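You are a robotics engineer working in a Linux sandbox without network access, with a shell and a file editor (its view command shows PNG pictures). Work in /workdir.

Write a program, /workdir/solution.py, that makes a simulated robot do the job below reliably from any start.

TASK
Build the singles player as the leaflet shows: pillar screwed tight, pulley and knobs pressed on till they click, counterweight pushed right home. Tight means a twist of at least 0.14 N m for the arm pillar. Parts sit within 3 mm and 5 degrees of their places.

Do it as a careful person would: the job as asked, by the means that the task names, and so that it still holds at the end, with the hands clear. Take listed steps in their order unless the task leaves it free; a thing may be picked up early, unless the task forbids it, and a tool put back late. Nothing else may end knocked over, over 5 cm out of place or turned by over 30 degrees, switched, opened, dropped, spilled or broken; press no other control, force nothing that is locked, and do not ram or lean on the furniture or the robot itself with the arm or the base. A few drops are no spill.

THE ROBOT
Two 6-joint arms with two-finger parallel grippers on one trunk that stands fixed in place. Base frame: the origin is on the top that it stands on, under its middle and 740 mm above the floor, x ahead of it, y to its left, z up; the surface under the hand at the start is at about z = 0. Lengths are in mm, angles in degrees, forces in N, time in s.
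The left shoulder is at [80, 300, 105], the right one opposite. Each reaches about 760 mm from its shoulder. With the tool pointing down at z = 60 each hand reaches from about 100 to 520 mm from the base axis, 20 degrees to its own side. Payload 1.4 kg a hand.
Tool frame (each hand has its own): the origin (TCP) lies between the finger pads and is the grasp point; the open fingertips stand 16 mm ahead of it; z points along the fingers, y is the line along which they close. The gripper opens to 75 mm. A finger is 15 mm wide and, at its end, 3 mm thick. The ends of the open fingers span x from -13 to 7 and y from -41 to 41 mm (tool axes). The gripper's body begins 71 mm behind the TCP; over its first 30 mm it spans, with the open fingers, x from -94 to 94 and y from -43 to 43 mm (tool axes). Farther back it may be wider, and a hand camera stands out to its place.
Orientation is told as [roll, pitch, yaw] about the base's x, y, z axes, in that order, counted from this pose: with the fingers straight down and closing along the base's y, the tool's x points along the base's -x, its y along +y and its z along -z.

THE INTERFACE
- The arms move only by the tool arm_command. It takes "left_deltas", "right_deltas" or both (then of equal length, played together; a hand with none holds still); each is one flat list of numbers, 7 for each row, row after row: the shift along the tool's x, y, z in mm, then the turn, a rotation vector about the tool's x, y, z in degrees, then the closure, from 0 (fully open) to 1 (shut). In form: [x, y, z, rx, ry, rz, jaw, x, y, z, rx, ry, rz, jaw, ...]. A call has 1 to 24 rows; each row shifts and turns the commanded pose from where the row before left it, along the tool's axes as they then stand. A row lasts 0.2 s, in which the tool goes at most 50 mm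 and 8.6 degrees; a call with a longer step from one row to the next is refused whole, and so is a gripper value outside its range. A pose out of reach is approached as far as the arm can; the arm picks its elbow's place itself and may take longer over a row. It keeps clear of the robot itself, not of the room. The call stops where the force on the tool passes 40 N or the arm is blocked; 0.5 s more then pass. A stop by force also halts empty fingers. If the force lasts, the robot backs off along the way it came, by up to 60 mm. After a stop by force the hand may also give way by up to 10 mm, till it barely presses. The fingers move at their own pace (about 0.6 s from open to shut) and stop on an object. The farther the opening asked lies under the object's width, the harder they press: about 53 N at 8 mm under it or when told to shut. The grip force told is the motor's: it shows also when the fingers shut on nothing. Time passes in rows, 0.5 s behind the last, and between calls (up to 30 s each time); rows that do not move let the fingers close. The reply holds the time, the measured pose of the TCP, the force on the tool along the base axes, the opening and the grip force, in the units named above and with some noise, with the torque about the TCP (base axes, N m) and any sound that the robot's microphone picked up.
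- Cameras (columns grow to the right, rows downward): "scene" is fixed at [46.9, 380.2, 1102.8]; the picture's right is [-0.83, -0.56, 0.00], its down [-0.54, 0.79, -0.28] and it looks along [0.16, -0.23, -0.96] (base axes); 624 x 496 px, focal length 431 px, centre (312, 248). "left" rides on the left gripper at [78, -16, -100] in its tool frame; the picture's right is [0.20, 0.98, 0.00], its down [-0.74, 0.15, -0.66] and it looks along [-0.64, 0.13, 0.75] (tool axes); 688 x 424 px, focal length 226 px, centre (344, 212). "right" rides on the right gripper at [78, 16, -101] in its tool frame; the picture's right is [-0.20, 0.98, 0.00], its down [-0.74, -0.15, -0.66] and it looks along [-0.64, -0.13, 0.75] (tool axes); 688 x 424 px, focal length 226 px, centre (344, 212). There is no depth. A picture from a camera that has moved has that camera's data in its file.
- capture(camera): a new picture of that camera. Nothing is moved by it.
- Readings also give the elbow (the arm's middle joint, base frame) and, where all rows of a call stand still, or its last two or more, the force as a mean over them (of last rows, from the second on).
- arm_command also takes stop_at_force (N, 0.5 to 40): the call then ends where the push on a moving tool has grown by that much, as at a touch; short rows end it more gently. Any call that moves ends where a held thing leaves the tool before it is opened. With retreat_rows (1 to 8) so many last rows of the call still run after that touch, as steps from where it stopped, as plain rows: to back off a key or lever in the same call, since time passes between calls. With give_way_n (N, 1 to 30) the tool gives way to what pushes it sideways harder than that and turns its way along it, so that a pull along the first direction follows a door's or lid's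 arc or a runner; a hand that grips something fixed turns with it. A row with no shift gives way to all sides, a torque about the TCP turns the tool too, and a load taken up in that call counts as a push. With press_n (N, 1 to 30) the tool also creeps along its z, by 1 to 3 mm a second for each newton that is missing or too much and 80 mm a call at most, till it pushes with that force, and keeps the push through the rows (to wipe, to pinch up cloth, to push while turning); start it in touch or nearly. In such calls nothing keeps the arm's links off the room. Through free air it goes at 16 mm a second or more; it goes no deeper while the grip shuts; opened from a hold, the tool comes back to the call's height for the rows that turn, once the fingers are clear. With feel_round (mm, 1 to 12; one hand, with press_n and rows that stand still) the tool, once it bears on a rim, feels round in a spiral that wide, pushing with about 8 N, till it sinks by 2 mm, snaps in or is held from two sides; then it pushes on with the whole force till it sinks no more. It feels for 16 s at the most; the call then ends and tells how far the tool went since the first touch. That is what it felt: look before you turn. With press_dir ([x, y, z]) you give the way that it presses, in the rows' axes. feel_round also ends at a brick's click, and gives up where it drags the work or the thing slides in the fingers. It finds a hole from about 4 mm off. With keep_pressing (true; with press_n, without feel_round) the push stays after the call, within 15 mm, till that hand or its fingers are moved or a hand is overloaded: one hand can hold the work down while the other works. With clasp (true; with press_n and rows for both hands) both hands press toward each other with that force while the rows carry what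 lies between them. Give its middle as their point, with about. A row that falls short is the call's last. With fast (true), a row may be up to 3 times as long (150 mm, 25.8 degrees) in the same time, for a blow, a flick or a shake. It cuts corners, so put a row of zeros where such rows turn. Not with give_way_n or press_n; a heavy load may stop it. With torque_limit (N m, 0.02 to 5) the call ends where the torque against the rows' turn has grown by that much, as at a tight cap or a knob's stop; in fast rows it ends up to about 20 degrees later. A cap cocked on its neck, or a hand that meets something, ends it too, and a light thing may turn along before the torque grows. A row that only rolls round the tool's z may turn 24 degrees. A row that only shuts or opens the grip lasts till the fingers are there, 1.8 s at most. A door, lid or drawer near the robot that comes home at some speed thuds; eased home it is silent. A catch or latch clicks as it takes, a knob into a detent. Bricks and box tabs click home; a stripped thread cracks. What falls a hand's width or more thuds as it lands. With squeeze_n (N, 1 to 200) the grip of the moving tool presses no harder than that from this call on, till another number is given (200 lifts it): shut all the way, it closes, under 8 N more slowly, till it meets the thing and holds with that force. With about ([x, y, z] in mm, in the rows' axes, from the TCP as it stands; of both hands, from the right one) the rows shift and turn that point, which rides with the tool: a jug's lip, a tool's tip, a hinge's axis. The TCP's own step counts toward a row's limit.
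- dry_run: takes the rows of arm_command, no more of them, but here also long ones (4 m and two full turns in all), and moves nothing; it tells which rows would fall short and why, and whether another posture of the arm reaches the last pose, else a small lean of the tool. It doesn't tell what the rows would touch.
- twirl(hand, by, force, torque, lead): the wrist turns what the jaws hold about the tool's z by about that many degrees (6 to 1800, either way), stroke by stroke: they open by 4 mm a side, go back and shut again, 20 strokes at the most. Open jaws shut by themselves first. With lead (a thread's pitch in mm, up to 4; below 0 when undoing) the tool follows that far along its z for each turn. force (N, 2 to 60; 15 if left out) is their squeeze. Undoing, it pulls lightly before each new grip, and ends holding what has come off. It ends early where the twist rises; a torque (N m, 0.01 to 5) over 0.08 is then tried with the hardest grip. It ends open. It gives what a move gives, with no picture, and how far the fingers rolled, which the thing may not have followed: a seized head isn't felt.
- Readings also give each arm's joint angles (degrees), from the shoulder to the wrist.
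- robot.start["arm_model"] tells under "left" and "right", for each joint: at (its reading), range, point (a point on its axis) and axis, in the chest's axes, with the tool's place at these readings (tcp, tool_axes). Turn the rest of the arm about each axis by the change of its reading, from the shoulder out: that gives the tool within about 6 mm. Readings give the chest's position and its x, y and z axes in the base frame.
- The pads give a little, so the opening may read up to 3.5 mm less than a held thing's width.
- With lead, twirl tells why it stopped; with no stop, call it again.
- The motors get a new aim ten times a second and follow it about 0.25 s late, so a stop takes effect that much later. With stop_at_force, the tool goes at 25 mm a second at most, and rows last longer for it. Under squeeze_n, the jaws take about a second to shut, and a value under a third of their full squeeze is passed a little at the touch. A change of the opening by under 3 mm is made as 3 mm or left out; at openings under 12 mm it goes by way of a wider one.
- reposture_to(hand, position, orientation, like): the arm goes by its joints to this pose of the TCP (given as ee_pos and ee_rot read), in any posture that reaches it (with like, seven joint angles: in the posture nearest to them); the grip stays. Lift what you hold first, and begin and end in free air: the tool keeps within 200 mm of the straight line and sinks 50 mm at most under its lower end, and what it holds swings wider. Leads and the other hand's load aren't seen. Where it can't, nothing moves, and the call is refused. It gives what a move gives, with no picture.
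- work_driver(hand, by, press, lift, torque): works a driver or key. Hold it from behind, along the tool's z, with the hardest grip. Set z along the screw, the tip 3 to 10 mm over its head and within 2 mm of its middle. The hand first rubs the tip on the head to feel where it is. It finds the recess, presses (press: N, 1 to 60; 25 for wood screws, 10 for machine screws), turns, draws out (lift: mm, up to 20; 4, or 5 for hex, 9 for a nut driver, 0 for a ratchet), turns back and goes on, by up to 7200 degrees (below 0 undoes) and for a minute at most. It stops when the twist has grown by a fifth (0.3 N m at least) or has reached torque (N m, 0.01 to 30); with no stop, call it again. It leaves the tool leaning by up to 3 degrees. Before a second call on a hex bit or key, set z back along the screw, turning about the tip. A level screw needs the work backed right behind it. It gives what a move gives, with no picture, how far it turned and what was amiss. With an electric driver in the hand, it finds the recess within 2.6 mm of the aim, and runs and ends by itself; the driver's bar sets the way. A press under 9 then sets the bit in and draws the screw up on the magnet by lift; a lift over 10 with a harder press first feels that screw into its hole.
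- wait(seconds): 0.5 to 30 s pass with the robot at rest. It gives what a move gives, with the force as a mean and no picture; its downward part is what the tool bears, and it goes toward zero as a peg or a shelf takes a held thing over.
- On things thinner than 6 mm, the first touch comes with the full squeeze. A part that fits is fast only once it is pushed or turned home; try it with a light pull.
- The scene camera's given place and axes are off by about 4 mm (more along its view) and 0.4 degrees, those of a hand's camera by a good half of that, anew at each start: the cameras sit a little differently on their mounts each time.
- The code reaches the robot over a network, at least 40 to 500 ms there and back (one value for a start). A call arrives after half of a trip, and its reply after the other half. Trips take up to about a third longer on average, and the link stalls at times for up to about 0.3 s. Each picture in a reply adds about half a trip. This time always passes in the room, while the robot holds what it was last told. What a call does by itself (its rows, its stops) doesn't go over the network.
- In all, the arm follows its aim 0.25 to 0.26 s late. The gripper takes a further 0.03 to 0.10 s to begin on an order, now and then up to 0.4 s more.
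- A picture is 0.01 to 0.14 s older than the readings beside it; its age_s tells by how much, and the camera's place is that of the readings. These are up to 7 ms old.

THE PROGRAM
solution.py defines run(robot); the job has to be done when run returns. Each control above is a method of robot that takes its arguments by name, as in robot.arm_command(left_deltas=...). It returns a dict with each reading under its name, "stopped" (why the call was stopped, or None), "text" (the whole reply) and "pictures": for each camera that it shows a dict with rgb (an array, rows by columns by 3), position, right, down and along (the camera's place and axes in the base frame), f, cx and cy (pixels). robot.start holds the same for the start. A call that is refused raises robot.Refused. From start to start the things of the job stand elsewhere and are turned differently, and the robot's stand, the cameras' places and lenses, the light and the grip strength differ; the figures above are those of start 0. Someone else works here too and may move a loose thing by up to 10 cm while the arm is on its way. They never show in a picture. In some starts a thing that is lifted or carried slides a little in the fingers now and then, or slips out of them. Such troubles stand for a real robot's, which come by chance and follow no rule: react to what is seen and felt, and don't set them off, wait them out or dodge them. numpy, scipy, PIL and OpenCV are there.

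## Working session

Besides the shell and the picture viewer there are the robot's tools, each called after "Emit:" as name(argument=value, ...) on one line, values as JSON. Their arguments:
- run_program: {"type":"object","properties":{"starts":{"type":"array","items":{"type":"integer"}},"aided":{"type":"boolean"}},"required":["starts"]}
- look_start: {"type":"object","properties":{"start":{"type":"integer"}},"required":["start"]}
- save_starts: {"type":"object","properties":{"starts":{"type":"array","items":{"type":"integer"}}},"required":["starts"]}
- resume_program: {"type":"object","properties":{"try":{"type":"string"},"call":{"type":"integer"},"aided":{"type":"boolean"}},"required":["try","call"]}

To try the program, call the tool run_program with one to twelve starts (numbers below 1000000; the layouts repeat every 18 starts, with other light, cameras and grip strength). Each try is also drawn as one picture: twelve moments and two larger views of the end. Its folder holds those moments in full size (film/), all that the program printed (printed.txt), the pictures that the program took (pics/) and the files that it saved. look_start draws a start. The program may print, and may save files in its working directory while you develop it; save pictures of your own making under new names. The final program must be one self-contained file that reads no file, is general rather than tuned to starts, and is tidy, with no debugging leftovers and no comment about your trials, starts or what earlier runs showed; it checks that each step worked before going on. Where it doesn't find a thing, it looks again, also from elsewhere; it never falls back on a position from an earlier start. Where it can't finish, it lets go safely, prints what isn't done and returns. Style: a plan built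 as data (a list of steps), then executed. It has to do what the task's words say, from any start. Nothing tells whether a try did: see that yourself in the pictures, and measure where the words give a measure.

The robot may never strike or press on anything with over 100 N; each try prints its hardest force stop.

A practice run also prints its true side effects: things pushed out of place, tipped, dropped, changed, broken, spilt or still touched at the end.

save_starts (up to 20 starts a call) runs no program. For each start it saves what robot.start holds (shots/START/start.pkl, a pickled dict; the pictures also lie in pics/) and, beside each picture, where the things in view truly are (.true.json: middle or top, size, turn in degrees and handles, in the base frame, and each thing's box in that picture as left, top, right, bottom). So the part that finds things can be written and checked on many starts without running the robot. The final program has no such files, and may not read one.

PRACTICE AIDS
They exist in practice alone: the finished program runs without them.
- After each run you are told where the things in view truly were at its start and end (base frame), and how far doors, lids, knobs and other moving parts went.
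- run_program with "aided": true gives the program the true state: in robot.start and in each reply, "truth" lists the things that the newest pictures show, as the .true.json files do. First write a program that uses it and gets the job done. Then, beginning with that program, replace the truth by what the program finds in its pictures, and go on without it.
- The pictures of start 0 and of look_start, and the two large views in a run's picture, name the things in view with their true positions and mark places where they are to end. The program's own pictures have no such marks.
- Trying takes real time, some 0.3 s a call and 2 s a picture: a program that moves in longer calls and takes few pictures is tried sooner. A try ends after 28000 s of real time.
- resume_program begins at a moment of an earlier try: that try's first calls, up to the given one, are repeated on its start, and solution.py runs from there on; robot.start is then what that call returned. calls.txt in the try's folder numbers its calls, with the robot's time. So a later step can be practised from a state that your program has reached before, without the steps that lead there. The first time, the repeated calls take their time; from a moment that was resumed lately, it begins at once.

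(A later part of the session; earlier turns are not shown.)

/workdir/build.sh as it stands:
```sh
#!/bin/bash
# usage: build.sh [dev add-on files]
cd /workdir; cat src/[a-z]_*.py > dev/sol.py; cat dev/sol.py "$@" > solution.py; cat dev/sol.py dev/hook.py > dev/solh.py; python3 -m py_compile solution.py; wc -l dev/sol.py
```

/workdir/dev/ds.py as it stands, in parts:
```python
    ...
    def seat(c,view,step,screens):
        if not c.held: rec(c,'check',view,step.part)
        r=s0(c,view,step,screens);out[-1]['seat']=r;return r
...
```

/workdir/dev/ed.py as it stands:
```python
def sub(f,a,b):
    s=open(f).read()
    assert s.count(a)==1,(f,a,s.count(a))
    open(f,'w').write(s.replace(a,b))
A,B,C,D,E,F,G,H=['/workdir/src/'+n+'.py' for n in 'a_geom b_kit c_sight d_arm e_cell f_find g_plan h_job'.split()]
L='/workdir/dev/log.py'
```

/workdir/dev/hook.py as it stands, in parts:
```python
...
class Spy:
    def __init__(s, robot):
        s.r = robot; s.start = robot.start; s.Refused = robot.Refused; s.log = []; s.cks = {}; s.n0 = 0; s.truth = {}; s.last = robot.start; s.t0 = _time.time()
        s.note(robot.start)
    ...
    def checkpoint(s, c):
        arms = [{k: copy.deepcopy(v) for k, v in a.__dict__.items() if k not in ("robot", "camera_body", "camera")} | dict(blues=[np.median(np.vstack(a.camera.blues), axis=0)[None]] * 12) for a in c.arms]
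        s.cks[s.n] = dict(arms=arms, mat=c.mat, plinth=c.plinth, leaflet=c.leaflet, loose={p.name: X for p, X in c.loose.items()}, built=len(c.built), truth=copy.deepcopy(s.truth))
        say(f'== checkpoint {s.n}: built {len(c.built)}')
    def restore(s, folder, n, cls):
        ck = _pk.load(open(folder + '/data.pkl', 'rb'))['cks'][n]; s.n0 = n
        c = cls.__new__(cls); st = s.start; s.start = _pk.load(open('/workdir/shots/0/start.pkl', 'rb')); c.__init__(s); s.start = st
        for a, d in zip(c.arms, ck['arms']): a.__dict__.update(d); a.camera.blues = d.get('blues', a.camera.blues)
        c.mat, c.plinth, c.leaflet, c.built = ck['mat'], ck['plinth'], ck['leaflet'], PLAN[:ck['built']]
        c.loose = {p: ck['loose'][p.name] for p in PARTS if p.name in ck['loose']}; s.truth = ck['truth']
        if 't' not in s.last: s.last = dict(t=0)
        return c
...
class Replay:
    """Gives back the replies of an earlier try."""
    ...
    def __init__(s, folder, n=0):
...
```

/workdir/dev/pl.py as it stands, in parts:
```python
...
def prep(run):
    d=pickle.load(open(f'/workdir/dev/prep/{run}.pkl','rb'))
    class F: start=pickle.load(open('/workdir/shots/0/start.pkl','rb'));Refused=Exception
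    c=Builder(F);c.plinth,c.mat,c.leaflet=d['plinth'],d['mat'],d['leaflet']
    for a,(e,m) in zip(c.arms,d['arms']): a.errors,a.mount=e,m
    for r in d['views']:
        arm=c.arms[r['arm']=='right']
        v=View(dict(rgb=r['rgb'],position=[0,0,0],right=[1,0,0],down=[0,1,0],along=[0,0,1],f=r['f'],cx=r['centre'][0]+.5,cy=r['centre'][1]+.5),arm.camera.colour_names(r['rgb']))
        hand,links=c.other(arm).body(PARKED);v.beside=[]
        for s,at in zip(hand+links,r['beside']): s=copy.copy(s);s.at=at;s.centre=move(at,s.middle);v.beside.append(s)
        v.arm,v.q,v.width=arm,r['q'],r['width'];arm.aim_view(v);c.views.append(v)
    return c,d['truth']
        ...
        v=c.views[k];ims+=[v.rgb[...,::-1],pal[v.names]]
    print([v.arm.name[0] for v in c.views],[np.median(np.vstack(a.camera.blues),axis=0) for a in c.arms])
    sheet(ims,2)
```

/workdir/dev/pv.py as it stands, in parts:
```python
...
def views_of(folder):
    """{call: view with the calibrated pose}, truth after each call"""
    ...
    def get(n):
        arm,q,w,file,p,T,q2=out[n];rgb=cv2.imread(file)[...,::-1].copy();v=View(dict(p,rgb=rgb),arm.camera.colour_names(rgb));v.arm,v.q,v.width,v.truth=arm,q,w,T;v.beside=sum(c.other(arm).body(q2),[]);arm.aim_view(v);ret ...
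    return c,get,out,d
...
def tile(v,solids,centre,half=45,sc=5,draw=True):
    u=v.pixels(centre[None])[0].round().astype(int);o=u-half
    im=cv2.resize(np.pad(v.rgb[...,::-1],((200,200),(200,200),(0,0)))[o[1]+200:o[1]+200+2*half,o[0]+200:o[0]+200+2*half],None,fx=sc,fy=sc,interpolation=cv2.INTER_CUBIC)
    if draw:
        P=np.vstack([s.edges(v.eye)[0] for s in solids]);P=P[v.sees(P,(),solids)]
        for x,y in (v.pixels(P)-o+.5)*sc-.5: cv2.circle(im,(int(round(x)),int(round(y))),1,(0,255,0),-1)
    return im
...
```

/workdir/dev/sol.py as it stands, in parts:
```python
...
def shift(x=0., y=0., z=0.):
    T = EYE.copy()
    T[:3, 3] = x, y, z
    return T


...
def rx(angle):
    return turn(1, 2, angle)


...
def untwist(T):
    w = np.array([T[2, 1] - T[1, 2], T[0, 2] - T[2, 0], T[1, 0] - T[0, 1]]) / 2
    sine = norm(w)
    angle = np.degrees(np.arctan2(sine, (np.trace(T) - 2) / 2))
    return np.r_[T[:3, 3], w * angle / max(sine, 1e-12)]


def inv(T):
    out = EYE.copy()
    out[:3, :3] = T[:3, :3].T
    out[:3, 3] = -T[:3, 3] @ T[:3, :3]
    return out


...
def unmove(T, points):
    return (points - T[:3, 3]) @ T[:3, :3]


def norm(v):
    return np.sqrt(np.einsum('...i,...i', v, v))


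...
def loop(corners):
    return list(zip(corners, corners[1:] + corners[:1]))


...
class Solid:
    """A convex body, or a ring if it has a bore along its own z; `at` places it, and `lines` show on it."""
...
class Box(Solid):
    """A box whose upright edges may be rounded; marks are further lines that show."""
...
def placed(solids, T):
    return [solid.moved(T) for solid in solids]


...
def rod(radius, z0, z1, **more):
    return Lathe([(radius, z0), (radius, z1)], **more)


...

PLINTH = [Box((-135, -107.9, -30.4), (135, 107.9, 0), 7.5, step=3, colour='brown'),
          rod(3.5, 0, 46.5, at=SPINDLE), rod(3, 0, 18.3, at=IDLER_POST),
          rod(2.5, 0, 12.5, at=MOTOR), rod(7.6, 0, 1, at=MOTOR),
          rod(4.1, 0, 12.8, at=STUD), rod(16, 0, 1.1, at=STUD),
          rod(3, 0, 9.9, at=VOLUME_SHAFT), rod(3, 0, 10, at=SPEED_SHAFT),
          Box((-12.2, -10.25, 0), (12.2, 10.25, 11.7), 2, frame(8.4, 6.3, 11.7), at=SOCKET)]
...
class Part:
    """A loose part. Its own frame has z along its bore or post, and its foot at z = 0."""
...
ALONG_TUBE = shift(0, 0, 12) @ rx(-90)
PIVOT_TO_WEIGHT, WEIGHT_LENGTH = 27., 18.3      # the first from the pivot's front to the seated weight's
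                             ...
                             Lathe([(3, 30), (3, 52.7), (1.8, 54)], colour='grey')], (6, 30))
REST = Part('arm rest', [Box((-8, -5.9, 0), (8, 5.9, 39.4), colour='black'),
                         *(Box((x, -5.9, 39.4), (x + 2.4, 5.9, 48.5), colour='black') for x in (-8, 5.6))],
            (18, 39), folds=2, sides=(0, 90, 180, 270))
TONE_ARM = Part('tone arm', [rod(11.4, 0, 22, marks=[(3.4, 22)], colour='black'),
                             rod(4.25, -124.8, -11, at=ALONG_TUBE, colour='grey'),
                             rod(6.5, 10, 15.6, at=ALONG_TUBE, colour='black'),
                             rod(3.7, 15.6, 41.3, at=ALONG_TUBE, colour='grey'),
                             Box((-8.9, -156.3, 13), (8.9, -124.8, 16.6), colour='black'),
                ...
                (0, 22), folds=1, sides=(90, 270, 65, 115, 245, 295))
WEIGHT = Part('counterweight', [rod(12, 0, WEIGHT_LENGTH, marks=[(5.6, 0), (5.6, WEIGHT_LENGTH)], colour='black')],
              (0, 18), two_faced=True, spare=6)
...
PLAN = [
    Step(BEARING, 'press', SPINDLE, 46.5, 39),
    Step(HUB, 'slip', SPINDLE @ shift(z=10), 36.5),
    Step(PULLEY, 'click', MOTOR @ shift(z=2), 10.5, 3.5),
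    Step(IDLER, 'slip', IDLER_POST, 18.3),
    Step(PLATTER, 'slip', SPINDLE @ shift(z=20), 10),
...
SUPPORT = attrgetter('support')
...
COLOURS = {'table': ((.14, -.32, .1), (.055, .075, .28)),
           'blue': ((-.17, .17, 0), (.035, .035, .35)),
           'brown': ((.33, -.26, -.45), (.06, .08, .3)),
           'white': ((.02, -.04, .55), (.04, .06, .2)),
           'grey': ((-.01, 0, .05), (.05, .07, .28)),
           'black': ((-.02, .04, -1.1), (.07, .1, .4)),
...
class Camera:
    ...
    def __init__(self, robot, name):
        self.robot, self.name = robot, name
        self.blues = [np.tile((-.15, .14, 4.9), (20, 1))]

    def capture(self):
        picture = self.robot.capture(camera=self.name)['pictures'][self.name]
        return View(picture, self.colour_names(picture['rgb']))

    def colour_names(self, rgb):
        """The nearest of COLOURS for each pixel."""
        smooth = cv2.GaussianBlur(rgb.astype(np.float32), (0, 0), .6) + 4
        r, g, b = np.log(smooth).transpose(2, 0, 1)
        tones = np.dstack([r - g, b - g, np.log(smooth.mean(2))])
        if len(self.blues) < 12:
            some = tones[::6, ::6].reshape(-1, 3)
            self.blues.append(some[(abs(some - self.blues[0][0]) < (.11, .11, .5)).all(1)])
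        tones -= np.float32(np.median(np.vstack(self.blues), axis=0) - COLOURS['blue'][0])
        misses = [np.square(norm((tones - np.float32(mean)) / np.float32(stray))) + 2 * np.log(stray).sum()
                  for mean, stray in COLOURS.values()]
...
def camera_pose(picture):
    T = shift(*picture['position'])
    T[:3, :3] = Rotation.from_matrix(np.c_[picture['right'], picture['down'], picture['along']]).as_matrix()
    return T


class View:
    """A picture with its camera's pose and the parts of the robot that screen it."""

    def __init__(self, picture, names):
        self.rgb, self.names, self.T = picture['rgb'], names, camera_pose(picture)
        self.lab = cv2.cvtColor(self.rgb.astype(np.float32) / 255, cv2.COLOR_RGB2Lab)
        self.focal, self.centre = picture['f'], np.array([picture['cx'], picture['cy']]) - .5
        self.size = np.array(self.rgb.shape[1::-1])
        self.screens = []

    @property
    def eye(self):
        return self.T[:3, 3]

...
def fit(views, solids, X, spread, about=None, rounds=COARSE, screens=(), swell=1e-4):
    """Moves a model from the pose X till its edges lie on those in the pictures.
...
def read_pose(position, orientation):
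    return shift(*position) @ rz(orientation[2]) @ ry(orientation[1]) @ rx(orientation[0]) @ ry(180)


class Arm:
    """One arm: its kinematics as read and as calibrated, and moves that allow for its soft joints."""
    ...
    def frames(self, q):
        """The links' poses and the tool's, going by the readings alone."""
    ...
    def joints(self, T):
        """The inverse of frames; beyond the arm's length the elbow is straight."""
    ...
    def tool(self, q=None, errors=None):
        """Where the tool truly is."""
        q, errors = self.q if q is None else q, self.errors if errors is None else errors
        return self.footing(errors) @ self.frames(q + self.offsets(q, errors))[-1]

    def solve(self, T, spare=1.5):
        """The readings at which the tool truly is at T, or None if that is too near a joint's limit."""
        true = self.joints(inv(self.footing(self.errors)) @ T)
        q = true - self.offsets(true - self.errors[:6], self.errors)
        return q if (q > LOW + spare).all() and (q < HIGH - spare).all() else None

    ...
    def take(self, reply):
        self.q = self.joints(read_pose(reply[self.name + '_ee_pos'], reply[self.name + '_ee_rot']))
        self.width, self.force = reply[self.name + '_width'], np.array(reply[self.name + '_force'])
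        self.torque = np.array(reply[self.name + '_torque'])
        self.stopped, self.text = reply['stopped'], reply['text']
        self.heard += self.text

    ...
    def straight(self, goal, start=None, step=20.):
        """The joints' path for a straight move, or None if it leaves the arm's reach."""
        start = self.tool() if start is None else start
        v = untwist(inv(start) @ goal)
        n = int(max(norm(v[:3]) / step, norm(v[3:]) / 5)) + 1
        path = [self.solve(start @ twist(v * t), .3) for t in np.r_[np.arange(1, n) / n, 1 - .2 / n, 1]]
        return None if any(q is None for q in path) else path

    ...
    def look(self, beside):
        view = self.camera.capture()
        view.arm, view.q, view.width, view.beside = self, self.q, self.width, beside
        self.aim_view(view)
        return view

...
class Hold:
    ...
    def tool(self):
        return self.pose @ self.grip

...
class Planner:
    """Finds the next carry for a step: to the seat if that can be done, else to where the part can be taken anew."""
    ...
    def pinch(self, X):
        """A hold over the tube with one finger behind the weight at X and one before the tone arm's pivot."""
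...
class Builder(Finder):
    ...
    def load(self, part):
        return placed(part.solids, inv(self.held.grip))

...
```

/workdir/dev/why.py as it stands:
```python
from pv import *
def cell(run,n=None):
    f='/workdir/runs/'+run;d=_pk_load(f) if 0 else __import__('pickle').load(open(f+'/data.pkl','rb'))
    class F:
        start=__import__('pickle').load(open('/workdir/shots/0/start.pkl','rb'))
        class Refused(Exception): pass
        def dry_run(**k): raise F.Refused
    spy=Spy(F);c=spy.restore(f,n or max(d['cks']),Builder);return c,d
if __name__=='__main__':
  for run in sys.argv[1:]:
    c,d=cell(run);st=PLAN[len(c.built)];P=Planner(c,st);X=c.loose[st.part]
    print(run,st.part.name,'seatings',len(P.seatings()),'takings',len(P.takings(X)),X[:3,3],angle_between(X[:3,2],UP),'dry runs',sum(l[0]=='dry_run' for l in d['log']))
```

View /workdir/dev/v.png

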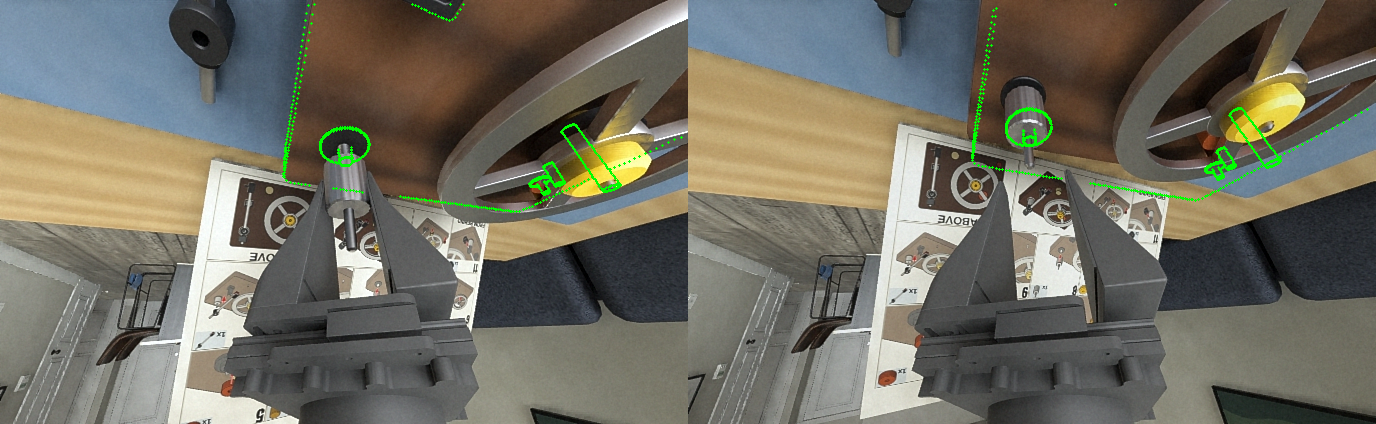

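```bash
cd /workdir/dev; cat > r1.py <<'E'
from pl import *
c,get,out,d=views_of('020_start40')
v=get(1060);model=PLINTH+[s for st in PLAN[:6] for s in placed(st.part.solids,st.seat)];P=c.plinth
R=[]
for z in range(0,-41,-8):
  for a in (-8,-4,0,4):
    f=fit([v],model,v.T@rx(a)@inv(v.T)@shift(z=z)@P,(9,9,9,4,4,4),v.T);R.append(f)
f=max(R,key=SUPPORT);T=v.arm.tool(v.q);true=P@inv(f.pose)@T;print(f.support,(true-T)[:3,3],untwist(inv(T)@true))
for i in range(1052,1064):
    n,k,r,p=d['log'][i]
    if 't' in r: print(i+1,r['t'],r['right_joint angles'],r['right_torque'],r['right_force'],np.reshape(k.get('right_deltas',[0]*7),(-1,7)).sum(0)[:6])
E
python3 r1.py
```

```text
0.7503613735407424 [ 6.31  4.57 17.17] [-13.47  -0.2  -13.2   -0.31  -3.25   0.43]
1053 1205.7 [41.9, 47.6, 0.0, 49.7, 61.6, 91.9, 5.3] [0.08, -0.09, -0.09] [-3.9, -3.3, 15.2] [0. 0. 0. 0. 0. 0.]
1054 1206.8 [42.0, 47.3, 0.0, 49.9, 61.6, 92.0, 5.3] [-0.02, -0.02, 0.07] [-2.5, -0.6, 0.3] [0 0 0 0 0 0]
1055 1208.2 [41.9, 49.0, 0.0, 46.6, 64.1, 91.8, 5.2] [0.28, -0.06, -0.1] [-2.8, -2.8, 0.1] [-0.18  2.62  7.07 -0.51  1.31 -0.72]
1056 1209.7 [41.9, 49.4, 0.0, 46.1, 64.6, 91.7, 5.2] [-0.01, -0.04, -0.11] [-7.4, -5.6, 4.1] [14.79 -1.46 16.42  0.22  3.31 -0.07]
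1057 1210.9 [41.9, 49.4, 0.0, 46.0, 64.6, 91.7, 5.1] [0.03, -0.02, -0.09] [-4.2, -2.9, 1.2] [-13.61   0.18 -17.36  -0.04  -3.15   0.21]
1058 1212.1 [41.9, 49.3, 0.0, 46.1, 64.6, 91.7, 5.1] [-0.04, 0.03, -0.07] [-3.9, -1.4, 0.2] [0. 0. 0. 0. 0. 0.]
1059 1213.9 [42.0, 58.1, 0.0, 21.2, 82.2, 91.7, 5.0] [-0.03, -0.02, 0.02] [-2.6, -2.4, -1.1] [-12.64   0.09 -41.29   0.15   0.29  -0.  ]
1061 1216.8 [41.9, 57.1, 0.0, 24.2, 80.2, 91.8, 5.0] [0.01, 0.0, -0.04] [-1.2, -1.9, -1.4] [0. 0. 0. 0. 0. 0.]
1062 1225.3 [-37.0, -17.9, 0.0, 91.2, 76.3, 90.6, 0.5] [0.02, 0.06, -0.12] [2.1, -0.6, 5.0] [ 186.75 -452.56 -256.2    35.12  -11.97   65.  ]
1063 1227.1 [-49.6, -25.7, 0.0, 100.2, 74.2, 90.3, 0.1] [-0.01, 0.05, -0.09] [2.9, 1.0, 3.5] [ 31.72 -51.22  -1.86   6.56  -0.79  10.59]
1064 1230.3 [-49.6, -25.7, 0.0, 100.2, 74.2, 90.3, 0.2] [0.01, 0.04, -0.08] [1.5, -0.3, 3.0] [0 0 0 0 0 0]
```

```bash
cd /workdir/dev; cat /tmp/a.txt; cat > e1.py <<'E'
from ed import *
sub(C,'''        self.blues = [np.tile((-.15, .14, 4.9), (20, 1))]

    def capture(self):
        picture = self.robot.capture(camera=self.name)['pictures'][self.name]
        return View(picture, self.colour_names(picture['rgb']))

    def colour_names(self, rgb):
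        """The nearest of COLOURS for each pixel."""
        smooth = cv2.GaussianBlur(rgb.astype(np.float32), (0, 0), .6) + 4
        r, g, b = np.log(smooth).transpose(2, 0, 1)
        tones = np.dstack([r - g, b - g, np.log(smooth.mean(2))])
        if len(self.blues) < 12:
            some = tones[::6, ::6].reshape(-1, 3)
            self.blues.append(some[(abs(some - self.blues[0][0]) < (.11, .11, .5)).all(1)])
        tones -= np.float32(np.median(np.vstack(self.blues), axis=0) - COLOURS['blue'][0])
''','''        self.samples = []       # tones from where the mat is to be expected

    def capture(self):
        view = View(self.robot.capture(camera=self.name)['pictures'][self.name])
        view.names = self.colour_names(view)
        return view

    def mat_tone(self, view, tones):
        """How the mat looks to this camera: it is the bluest thing on the table in front of the robot."""
        if len(self.samples) < 12:
            v, u = np.mgrid[:view.size[1]:6, :view.size[0]:6].reshape(2, -1)
            rays = view.rays(np.c_[u, v])
            spots = view.eye - rays * view.eye[2] / np.minimum(rays[:, 2:], -.01)
            self.samples.append(tones[v, u][(abs(spots[:, :2] - (355, 0)) < (150, 550)).all(1)])
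        samples = np.vstack(self.samples)
        blueness = samples[:, 1] - samples[:, 0]
        return np.median(samples[blueness > np.percentile(blueness, 95) - .12], axis=0)

    def colour_names(self, view):
        """The nearest of COLOURS for each pixel."""
        smooth = cv2.GaussianBlur(view.rgb.astype(np.float32), (0, 0), .6) + 4
        r, g, b = np.log(smooth).transpose(2, 0, 1)
        tones = np.dstack([r - g, b - g, np.log(smooth.mean(2))])
        tones -= np.float32(self.mat_tone(view, tones) - COLOURS['blue'][0])
''')
sub(C,'''    def __init__(self, picture, names):
        self.rgb, self.names, self.T = picture['rgb'], names, camera_pose(picture)''','''    def __init__(self, picture):
        self.rgb, self.T = picture['rgb'], camera_pose(picture)''')
sub(C,'''        self.screens = []

    @property''','''        self.names, self.screens = None, []

    @property''')
sub(D,'''        view = self.camera.capture()
        view.arm, view.q''','''        """Takes a picture; if the arm has stirred since it was last read, it waits and takes another."""
        for _ in range(4):
            view = self.camera.capture()
            if norm(view.eye - (self.frames(self.q)[-1] @ self.rated_mount)[:3, 3]) < 1.5:
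                break
            self.take(self.robot.wait(seconds=.5))
        view.arm, view.q''')
sub(D,'''        v = untwist(inv(start) @ goal)
        n = int(max(norm(v[:3]) / step, norm(v[3:]) / 5)) + 1
''','''        v, swing = untwist(inv(start) @ goal), abs(self.joints(goal) - self.joints(start)).max()
        n = int(max(norm(v[:3]) / step, norm(v[3:]) / 5, swing / 3.5)) + 1
''')
sub(B,'''REST = Part('arm rest', [Box((-8, -5.9, 0), (8, 5.9, 39.4), colour='black'),
                         *(Box((x, -5.9, 39.4), (x + 2.4, 5.9, 48.5), colour='black') for x in (-8, 5.6))],
            (18, 39), folds=2, sides=(0, 90, 180, 270))
TONE_ARM = Part('tone arm', [rod(11.4, 0, 22, marks=[(3.4, 22)], colour='black'),
                             rod(4.25, -124.8, -11, at=ALONG_TUBE, colour='grey'),
                             rod(6.5, 10, 15.6, at=ALONG_TUBE, colour='black'),
                             rod(3.7, 15.6, 41.3, at=ALONG_TUBE, colour='grey'),''','''REST = Part('arm rest', fork(7.8, 5.7, 48, 5.6, 39.2), (18, 39), folds=2, sides=(0, 90, 180, 270))
TONE_ARM = Part('tone arm', [rod(11.9, 0, 22, marks=[(4, 22)], colour='black'),
                             rod(4.55, -124.8, -8, at=ALONG_TUBE, colour='grey'),
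                             rod(7, 10, 15.6, at=ALONG_TUBE, colour='black'),
                             rod(4.3, 15.6, 41.1, at=ALONG_TUBE, colour='grey'),''')
sub(B,"rod(12, 0, WEIGHT_LENGTH, marks=[(5.6, 0), (5.6, WEIGHT_LENGTH)]","rod(11.6, 0, WEIGHT_LENGTH, marks=[(5.3, 0), (5.3, WEIGHT_LENGTH)]")
sub(B,'''

PLINTH = [''','''

def fork(x, y, top, gap, floor):
    """A black bar with a slot across its top."""
    outline = [(x, 0), (x, top), (gap, top), (gap, floor), (-gap, floor), (-gap, top), (-x, top), (-x, 0)]
    front, back = ([(a, side, z) for a, z in outline] for side in (y, -y))
    blocks = ((-x, x), (0, floor), [*loop(front), *loop(back), *zip(front, back)]), *(
        ((side * gap, side * x), (floor, top), []) for side in (1, -1))
    return [Solid(list(itertools.product(xs, (-y, y), zs)), lines=lines, colour='black') for xs, zs, lines in blocks]


PLINTH = [''')
sub('/workdir/dev/hook.py','''dict(blues=[np.median(np.vstack(a.camera.blues), axis=0)[None]] * 12)''','''dict(blues=[np.vstack(a.camera.samples)[::30]] * 12)''')
sub('/workdir/dev/hook.py','''a.camera.blues = d.get('blues', a.camera.blues)''','''a.camera.samples = d['blues']''')
sub('/workdir/dev/pv.py','''v=View(dict(p,rgb=rgb),arm.camera.colour_names(rgb));''','''v=View(dict(p,rgb=rgb));v.names=arm.camera.colour_names(v);''')
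sub('/workdir/dev/pl.py',''',cy=r['centre'][1]+.5),arm.camera.colour_names(r['rgb']))''',''',cy=r['centre'][1]+.5));v.T=arm.frames(r['q'])[-1]@arm.rated_mount;v.names=arm.camera.colour_names(v)''')
sub('/workdir/dev/pl.py','''[np.median(np.vstack(a.camera.blues),axis=0) for a in c.arms]''','''[a.camera.mat_tone(0,0) for a in c.arms]''')
E
python3 e1.py; cd ..; ./build.sh dev/hook.py dev/log.py; cd dev; cat > r1.py <<'E'
from pl import *
# how far the picture's own camera place lies from the last reading
import glob
for run in ['020_start%d'%s for s in (36,38,40,41,45)]:
    d=pickle.load(open(f'/workdir/runs/{run}/data.pkl','rb'));R=Replay('/workdir/runs/'+run);arms={n:Arm(R,n) for n in('left','right')};E=[]
    for n,k,r,p in d['log']:
        if 't' in r:
            for a in arms.values(): a.take(r)
        if n=='capture' and k['camera'] in arms:
            a=arms[k['camera']];E.append(norm(p[a.name]['position']-(a.frames(a.q)[-1]@a.rated_mount)[:3,3]))
    print(run,np.percentile(E,[50,75,90,95,99,100]))
E
python3 r1.py
```

```text
2020 dev/sol.py
020_start36 [1.11 1.46 1.77 1.9  2.02 2.11]
020_start38 [0.6  1.07 1.55 1.8  1.99 2.17]
020_start40 [0.74 1.11 1.47 1.62 1.82 4.16]
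020_start41 [0.78 1.16 1.53 1.77 2.34 2.69]
020_start45 [0.67 0.98 1.39 1.51 1.93 2.48]
```

```bash
cd /workdir/dev; cat > r1.py <<'E'
from pl import *
for run in ['020_start%d'%s for s in (36,41)]:
    d=pickle.load(open(f'/workdir/runs/{run}/data.pkl','rb'));R=Replay('/workdir/runs/'+run);arms={n:Arm(R,n) for n in('left','right')};E=[]
    for i,(n,k,r,p) in enumerate(d['log'][:330]):
        if 't' in r:
            for a in arms.values(): a.take(r)
            last=r
        if n=='capture' and k['camera'] in arms and i>60:
            a=arms[k['camera']];T=read_pose(last[a.name+'_ee_pos'],last[a.name+'_ee_rot'])
            nx=next(x[2] for x in d['log'][i:] if 't' in x[2])
            print(i+1,a.name[0],unmove(T,p[a.name]['position']).round(1),(p[a.name]['position']-(T@a.rated_mount)[:3,3]).round(1),len(d['log'][i-1][1].get(a.name+'_deltas',[]))//7,end=' | ' if i%2 else '\n')
    print(a.rated_mount[:3,3])
E
python3 r1.py | head -50; cat /tmp/a.txt
```

```text
66 r [ 78.2  16.5 -99.8] [-1.  -0.7  0.4] 3 | 68 r [  77.3   15.7 -100.5] [-0.2 -1.4 -0.5] 24 | 70 r [  78.    15.4 -100.5] [-0.2 -0.7  0.6] 15 | 73 r [  78.5   17.2 -100. ] [-1.6 -0.3 -0.7] 15
76 r [  78.5   15.5 -100. ] [ 0.1  0.  -0.3] 7 | 79 r [  77.9   16.8 -100.5] [-1.2 -1.1 -0.2] 16
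82 r [  78.5   16.  -100.2] [0.2 0.5 0.3] 12 | 84 r [  78.3   15.  -100.4] [ 0.1 -0.7 -0.1] 12 | 90 l [  77.6  -15.7 -100.4] [ 0.3 -0.4 -0.4] 17 | 95 l [  77.8  -15.6 -100.1] [ 0.3 -0.3 -0.7] 5
99 l [  79.5  -16.2 -100.6] [0.1 1.9 0. ] 4
107 l [  79.1  -15.6 -100.5] [ 0.4  1.3 -0.1] 1
132 l [  79.1  -15.6 -101.1] [0.3 1.2 0.5] 5 | 134 l [  77.6  -15.7 -100.7] [ 0.2 -0.4 -0.1] 22 | 149 l [  77.7  -15.5 -100.6] [ 0.1 -0.2 -0.2] 5
151 l [  77.7  -17.  -100.5] [ 1.6 -0.2 -0.3] 24
156 l [  77.8  -16.5 -100.6] [ 1.2 -0.2 -0.2] 5 | 158 l [  77.6  -15.4 -100.6] [ 0.2 -0.1 -0.2] 24 | 168 l [  77.8  -15.5 -100.5] [ 0.  -0.2 -0.3] 1 | 182 l [  77.4  -15.5 -100.6] [ 0.3 -0.3 -0.2] 5 | 184 l [  77.5  -15.5 -100.7] [ 0.3 -0.2 -0.1] 18 | 189 l [  77.4  -15.5 -100.8] [ 0.5 -0.1  0. ] 5
191 l [  77.9  -15.3 -100.8] [-0.1  0.1 -0.1] 13
198 l [  77.6  -15.5 -100.7] [ 0.2 -0.2 -0.1] 1 | 215 l [  77.5  -15.3 -100.6] [ 0.3 -0.  -0.2] 5
223 l [  78.6  -15.2 -100.8] [-0.1  0.7 -0.2] 17
229 l [  78.6  -15.4 -100.8] [-0.3  0.7 -0.1] 5
231 l [  77.4  -16.3 -100.3] [ 0.9 -0.5 -0.5] 24
234 l [  77.4  -16.2 -100.5] [ 0.9 -0.5 -0.3] 1 | 247 l [  77.2  -16.2 -100.3] [ 1.  -0.4 -0.4] 5
249 l [  77.2  -16.2 -100.4] [ 1.1 -0.5 -0.2] 12
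254 l [  77.3  -16.2 -100.4] [ 1.  -0.5 -0.3] 5 | 256 l [  77.3  -15.9 -100.5] [ 0.6 -0.5 -0.2] 20 | 261 l [  77.5  -15.7 -100.2] [ 0.4 -0.4 -0.6] 1
270 l [  77.8  -15.7 -100.5] [ 0.1 -0.3 -0.3] 5 | 280 l [  78.2  -15.3 -100.6] [-0.1  0.4 -0.2] 19 | 286 l [  79.1  -15.4 -100.5] [-0.4  1.2 -0.4] 5 | 288 l [  77.5  -15.4 -100.6] [ 0.3 -0.2 -0.2] 16 | 296 l [  77.5  -15.4 -100.5] [ 0.3 -0.2 -0.3] 1 | 309 l [  77.5  -15.2 -100.6] [ 0.4  0.1 -0.2] 5
311 l [  77.7  -15.6 -100.4] [ 0.1 -0.3 -0.3] 4
321 l [  77.5  -15.4 -100.4] [ 0.4 -0.2 -0.4] 3
328 l [  77.6  -15.6 -100.6] [ 0.2 -0.3 -0.2] 1 | [  78.77   15.49 -100.13]
65 l [  77.2  -16.  -100.8] [-2.1 -0.7 -0.5] 2
67 l [  77.1  -16.  -100.4] [-2.2 -0.8  0.2] 10
71 r [ 78.   16.6 -99.8] [-0.4  0.8 -0.2] 10
73 r [ 78.6  17.2 -99.5] [1.1 1.3 0.1] 15
76 r [  77.3   16.4 -100.6] [0.2 0.1 0.4] 3 | 78 r [  77.8   14.9 -100.3] [ 1.5 -0.6  0. ] 16 | 81 r [  78.4   17.2 -100. ] [ 1.   1.  -0.5] 16
83 r [  77.1   16.3 -100.6] [ 0.2 -0.4  0.2] 22
88 r [  77.5   15.8 -100.3] [-0.2 -0.7 -0.1] 12 | 92 l [  79.   -16.7 -101. ] [ 0.2 -0.4  0.4] 18 | 97 l [  79.1  -16.8 -101.1] [ 0.1 -0.3  0.5] 5
99 l [  78.8  -17.  -101. ] [ 0.  -0.7  0.4] 12
103 l [  79.   -16.8 -100.5] [ 0.1 -0.5 -0.1] 1
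133 l [  79.1  -17.  -100.7] [-0.2 -0.6  0. ] 5
182 l [  78.2  -17.5 -100.8] [-0.7 -1.4  0.3] 17 | 188 l [  78.2  -17.2 -100.6] [-0.4 -1.3  0. ] 5 | 191 l [  79.   -16.8 -101.1] [ 0.  -0.5  0.5] 15
196 l [  78.9  -16.7 -100.9] [ 0.2 -0.4  0.3] 1 | 212 l [  78.9  -16.9 -100.8] [ 0.  -0.5  0.2] 5 | 216 l [  78.7  -16.5 -100.3] [ 0.8 -0.1 -0.3] 16 | 221 l [  79.1  -16.6 -100.5] [ 0.2 -0.2 -0.1] 5
224 l [  79.   -16.9 -100.5] [ 0.2 -0.5 -0.1] 11 | 230 l [  79.   -16.9 -100.9] [ 0.1 -0.5  0.2] 1 | 250 l [  78.9  -16.4 -100.8] [ 0.4 -0.2  0.2] 5 | 255 r [ 78.   15.1 -99.7] [ 0.6 -1.2 -0.7] 20
260 r [  77.8   15.5 -100. ] [ 0.5 -1.  -0.3] 5 | 262 r [ 78.   15.7 -99.6] [ 0.1 -0.9 -0.8] 24 | 267 r [  77.8   15.3 -100.3] [ 0.4 -1.2 -0.1] 1
290 r [  77.7   15.7 -100. ] [ 0.2 -0.8 -0.3] 5 | 294 l [  79.2  -16.3 -100.6] [ 0.2  0.2 -0.1] 14 | 299 l [  79.2  -16.7 -100.8] [ 0.2 -0.1  0.1] 5
301 l [  78.4  -17.1 -100.9] [-0.4 -1.1  0.4] 21
305 l [  78.3  -17.  -100.7] [-0.3 -1.1  0.2] 1
316 l [  78.1  -17.3 -100.8] [-0.6 -1.4  0.3] 5 | 329 r [  77.5   16.6 -100.1] [-0.2  0.3 -0.1] 12
[  77.2    16.4  -100.14]
```

```bash
cd /workdir/dev; python3 - <<'E'
from ed import *
sub(D,"[:3, 3]) < 1.5:\n                break\n            self.take(self.robot.wait","[:3, 3]) < 3:\n                break\n            self.take(self.robot.wait")
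E
cd ..; ./build.sh dev/hook.py dev/log.py; cd dev; cat why2.py | head -30; cat > r1.py <<'E'
from why import *
for run in ('020_start38','020_start41'):
    c,d=cell(run);st=PLAN[9];seat=c.plinth@st.seat
    for z in (19,15,10,5,1):
      for e in (0,1):
        X=seat@shift(-.3*e,e,z)@rx(.8*e)
        try: h=Planner(c,st).pinch(X);print(run,z,e,h.arm.name,h.arm.solve(h.tool).round(),h.tool[:3,2])
        except Trouble as t: print(run,z,e,t)
E
python3 r1.py; ls prep
```

```text
2020 dev/sol.py
from s9 import *
import collections
def diag(P,hold,way=UP,reach=HOVER):
    arm, own = hold.arm, Obstacles(placed(P.part.solids, hold.pose));m=np.full(6,99.)
    for back in (0, reach, reach / 2):
        q = arm.solve(shift(*way * back) @ hold.tool, 1.5)
        if q is None: return None
        hand, links = arm.body(q, hold.width + SLACK);O=P.obstacles[arm]
        m=np.minimum(m,[O.room(hand[:2],20,-99),own.room(hand,20,-99),O.room(hand[2:],20,-99),O.room(links[1:],20,-99),Obstacles(links[:2]).room(hand,50,-99),99])
    return m[:5]
def listing(c,st,X,n=12):
    P=Planner(c,st);X=squared(st.part,X);out=[]
    for side in st.part.sides or np.arange(0,360,15):
        for lean,G in P.bites.items():
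            grip=rz(side)@G;T=X@grip
            if T[2,2]>-STEEPEST or abs(T[2,1])>.6: continue
            for arm in c.arms:
                if np.isfinite(P.awkwardness(arm,T)):
                    m=diag(P,Hold(arm,X,grip,st.part.width(side),0))
                    if m is not None: out.append(((m-(1,2,5,8,6)).min(),arm.name,side,lean,m.round(1),arm.solve(T).round(0),T[2,1].round(2)))
    out.sort(key=lambda o:-o[0]);print(st.part.name,len(out))
    for o in out[:n]: print('  ',round(o[0],1),*o[1:])
if __name__=='__main__':
    c=world(3)
    listing(c,PLAN[0],c.loose[BEARING]);print(len(Planner(c,PLAN[0]).seatings()));del c.loose[BEARING],c.loose[HUB]
    listing(c,PLAN[2],c.loose[PULLEY]);print(c.loose[PULLEY])
020_start38 19 0 right [-7. 10. 98. 74. 90. 83.] [ 0. -0. -1.]
020_start38 19 1 no hand has room to push the counterweight home
020_start38 15 0 right [  4.   9.  98.  74.  79. -87.] [-0.    0.17 -0.98]
020_start38 15 1 no hand has room to push the counterweight home
020_start38 10 0 right [  4.   8.  98.  74.  79. -87.] [-0.    0.17 -0.98]
020_start38 10 1 no hand has room to push the counterweight home
020_start38 5 0 right [  4.   8.  99.  74.  79. -87.] [-0.    0.17 -0.98]
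020_start38 5 1 no hand has room to push the counterweight home
020_start38 1 0 right [  4.   7.  99.  74.  79. -87.] [-0.    0.17 -0.98]
020_start38 1 1 no hand has room to push the counterweight home
020_start41 19 0 right [ 27.  27.  72.  77.  76. -68.] [-0.04  0.17 -0.98]
020_start41 19 1 no hand has room to push the counterweight home
020_start41 15 0 right [ 27.  27.  73.  76.  76. -68.] [-0.04  0.17 -0.98]
020_start41 15 1 no hand has room to push the counterweight home
020_start41 10 0 right [ 27.  26.  74.  76.  76. -67.] [-0.04  0.17 -0.98]
020_start41 10 1 no hand has room to push the counterweight home
020_start41 5 0 right [ 27.  26.  75.  76.  76. -67.] [-0.04  0.17 -0.98]
020_start41 5 1 no hand has room to push the counterweight home
020_start41 1 0 right [ 27.  25.  75.  76.  76. -67.] [-0.04  0.17 -0.98]
020_start41 1 1 no hand has room to push the counterweight home
020_start36.pkl
020_start37.pkl
020_start38.pkl
020_start40.pkl
020_start41.pkl
020_start45.pkl
```

```bash
cd /workdir; ls; ls dev dev/prep; wc -l src/*; cat build.sh; ps aux | grep python | head
```

```text
__pycache__
build.sh
dev
pics
runs
shots
solution.py
src
start0
dev:
ba.py
cal_014_start1.pkl
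cal_014_start2.pkl
crop.py
d1.py
d2.py
d3.py
d4.py
d5.py
d6.py
d7.py
d8.py
d9.py
dc.py
dc2.py
dc3.py
dc4.py
de.py
de2.py
de3.py
de4.py
de5.py
de6.py
de7.py
dims.py
dl.py
dm.py
dn.py
dq.py
ds
ds.py
dt.py
dt.sh
dt2.py
du.py
dv.py
e1.py
ed.py
h_job_old.py
hook.py
jl.py
k1.py
k2.py
k3.py
kin.py
lg.py
lib0.py
lib1.py
log.py
opt.py
pl.py
prep
prof.py
pv.py
pz.py
r1.py
r2.py
r3.py
r4.py
r5.py
rect.py
rp.py
s1.py
s10.py
s2.py
s3.py
s4.py
s5.py
s6.py
s7.py
s8.py
s9.py
scenes0.png
scenes1.png
scenes2.png
sheet.py
sol.py
solh.py
sols
survey.py
t1.py
t10.py
t11.py
t2.py
t3.py
t4.py
t5.py
t6.py
t7.py
t8.py
t9.py
tr.py
v.png
v2.png
vis1.py
why.py
why2.py
x1.py
x2.py
x3.py
x4.py
x5.pkl
x5.py
x6.pkl
x6.py
x7.pkl
x8.pkl

dev/prep:
017_start27.pkl
017_start28.pkl
017_start29.pkl
017_start30.pkl
017_start31.pkl
017_start32.pkl
017_start33.pkl
017_start34.pkl
017_start35.pkl
020_start36.pkl
020_start37.pkl
020_start38.pkl
020_start40.pkl
020_start41.pkl
020_start42.pkl
020_start43.pkl
020_start44.pkl
020_start45.pkl
   275 src/a_geom.py
   135 src/b_kit.py
   204 src/c_sight.py
   314 src/d_arm.py
   281 src/e_cell.py
   198 src/f_find.py
   206 src/g_plan.py
   407 src/h_job.py
  2020 total
#!/bin/bash
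# usage: build.sh [dev add-on files]
cd /workdir; cat src/[a-z]_*.py > dev/sol.py; cat dev/sol.py "$@" > solution.py; cat dev/sol.py dev/hook.py > dev/solh.py; python3 -m py_compile solution.py; wc -l dev/sol.py
agent     8027  0.0  0.0   4320  2648 ?        S    05:02   0:00 grep python
```

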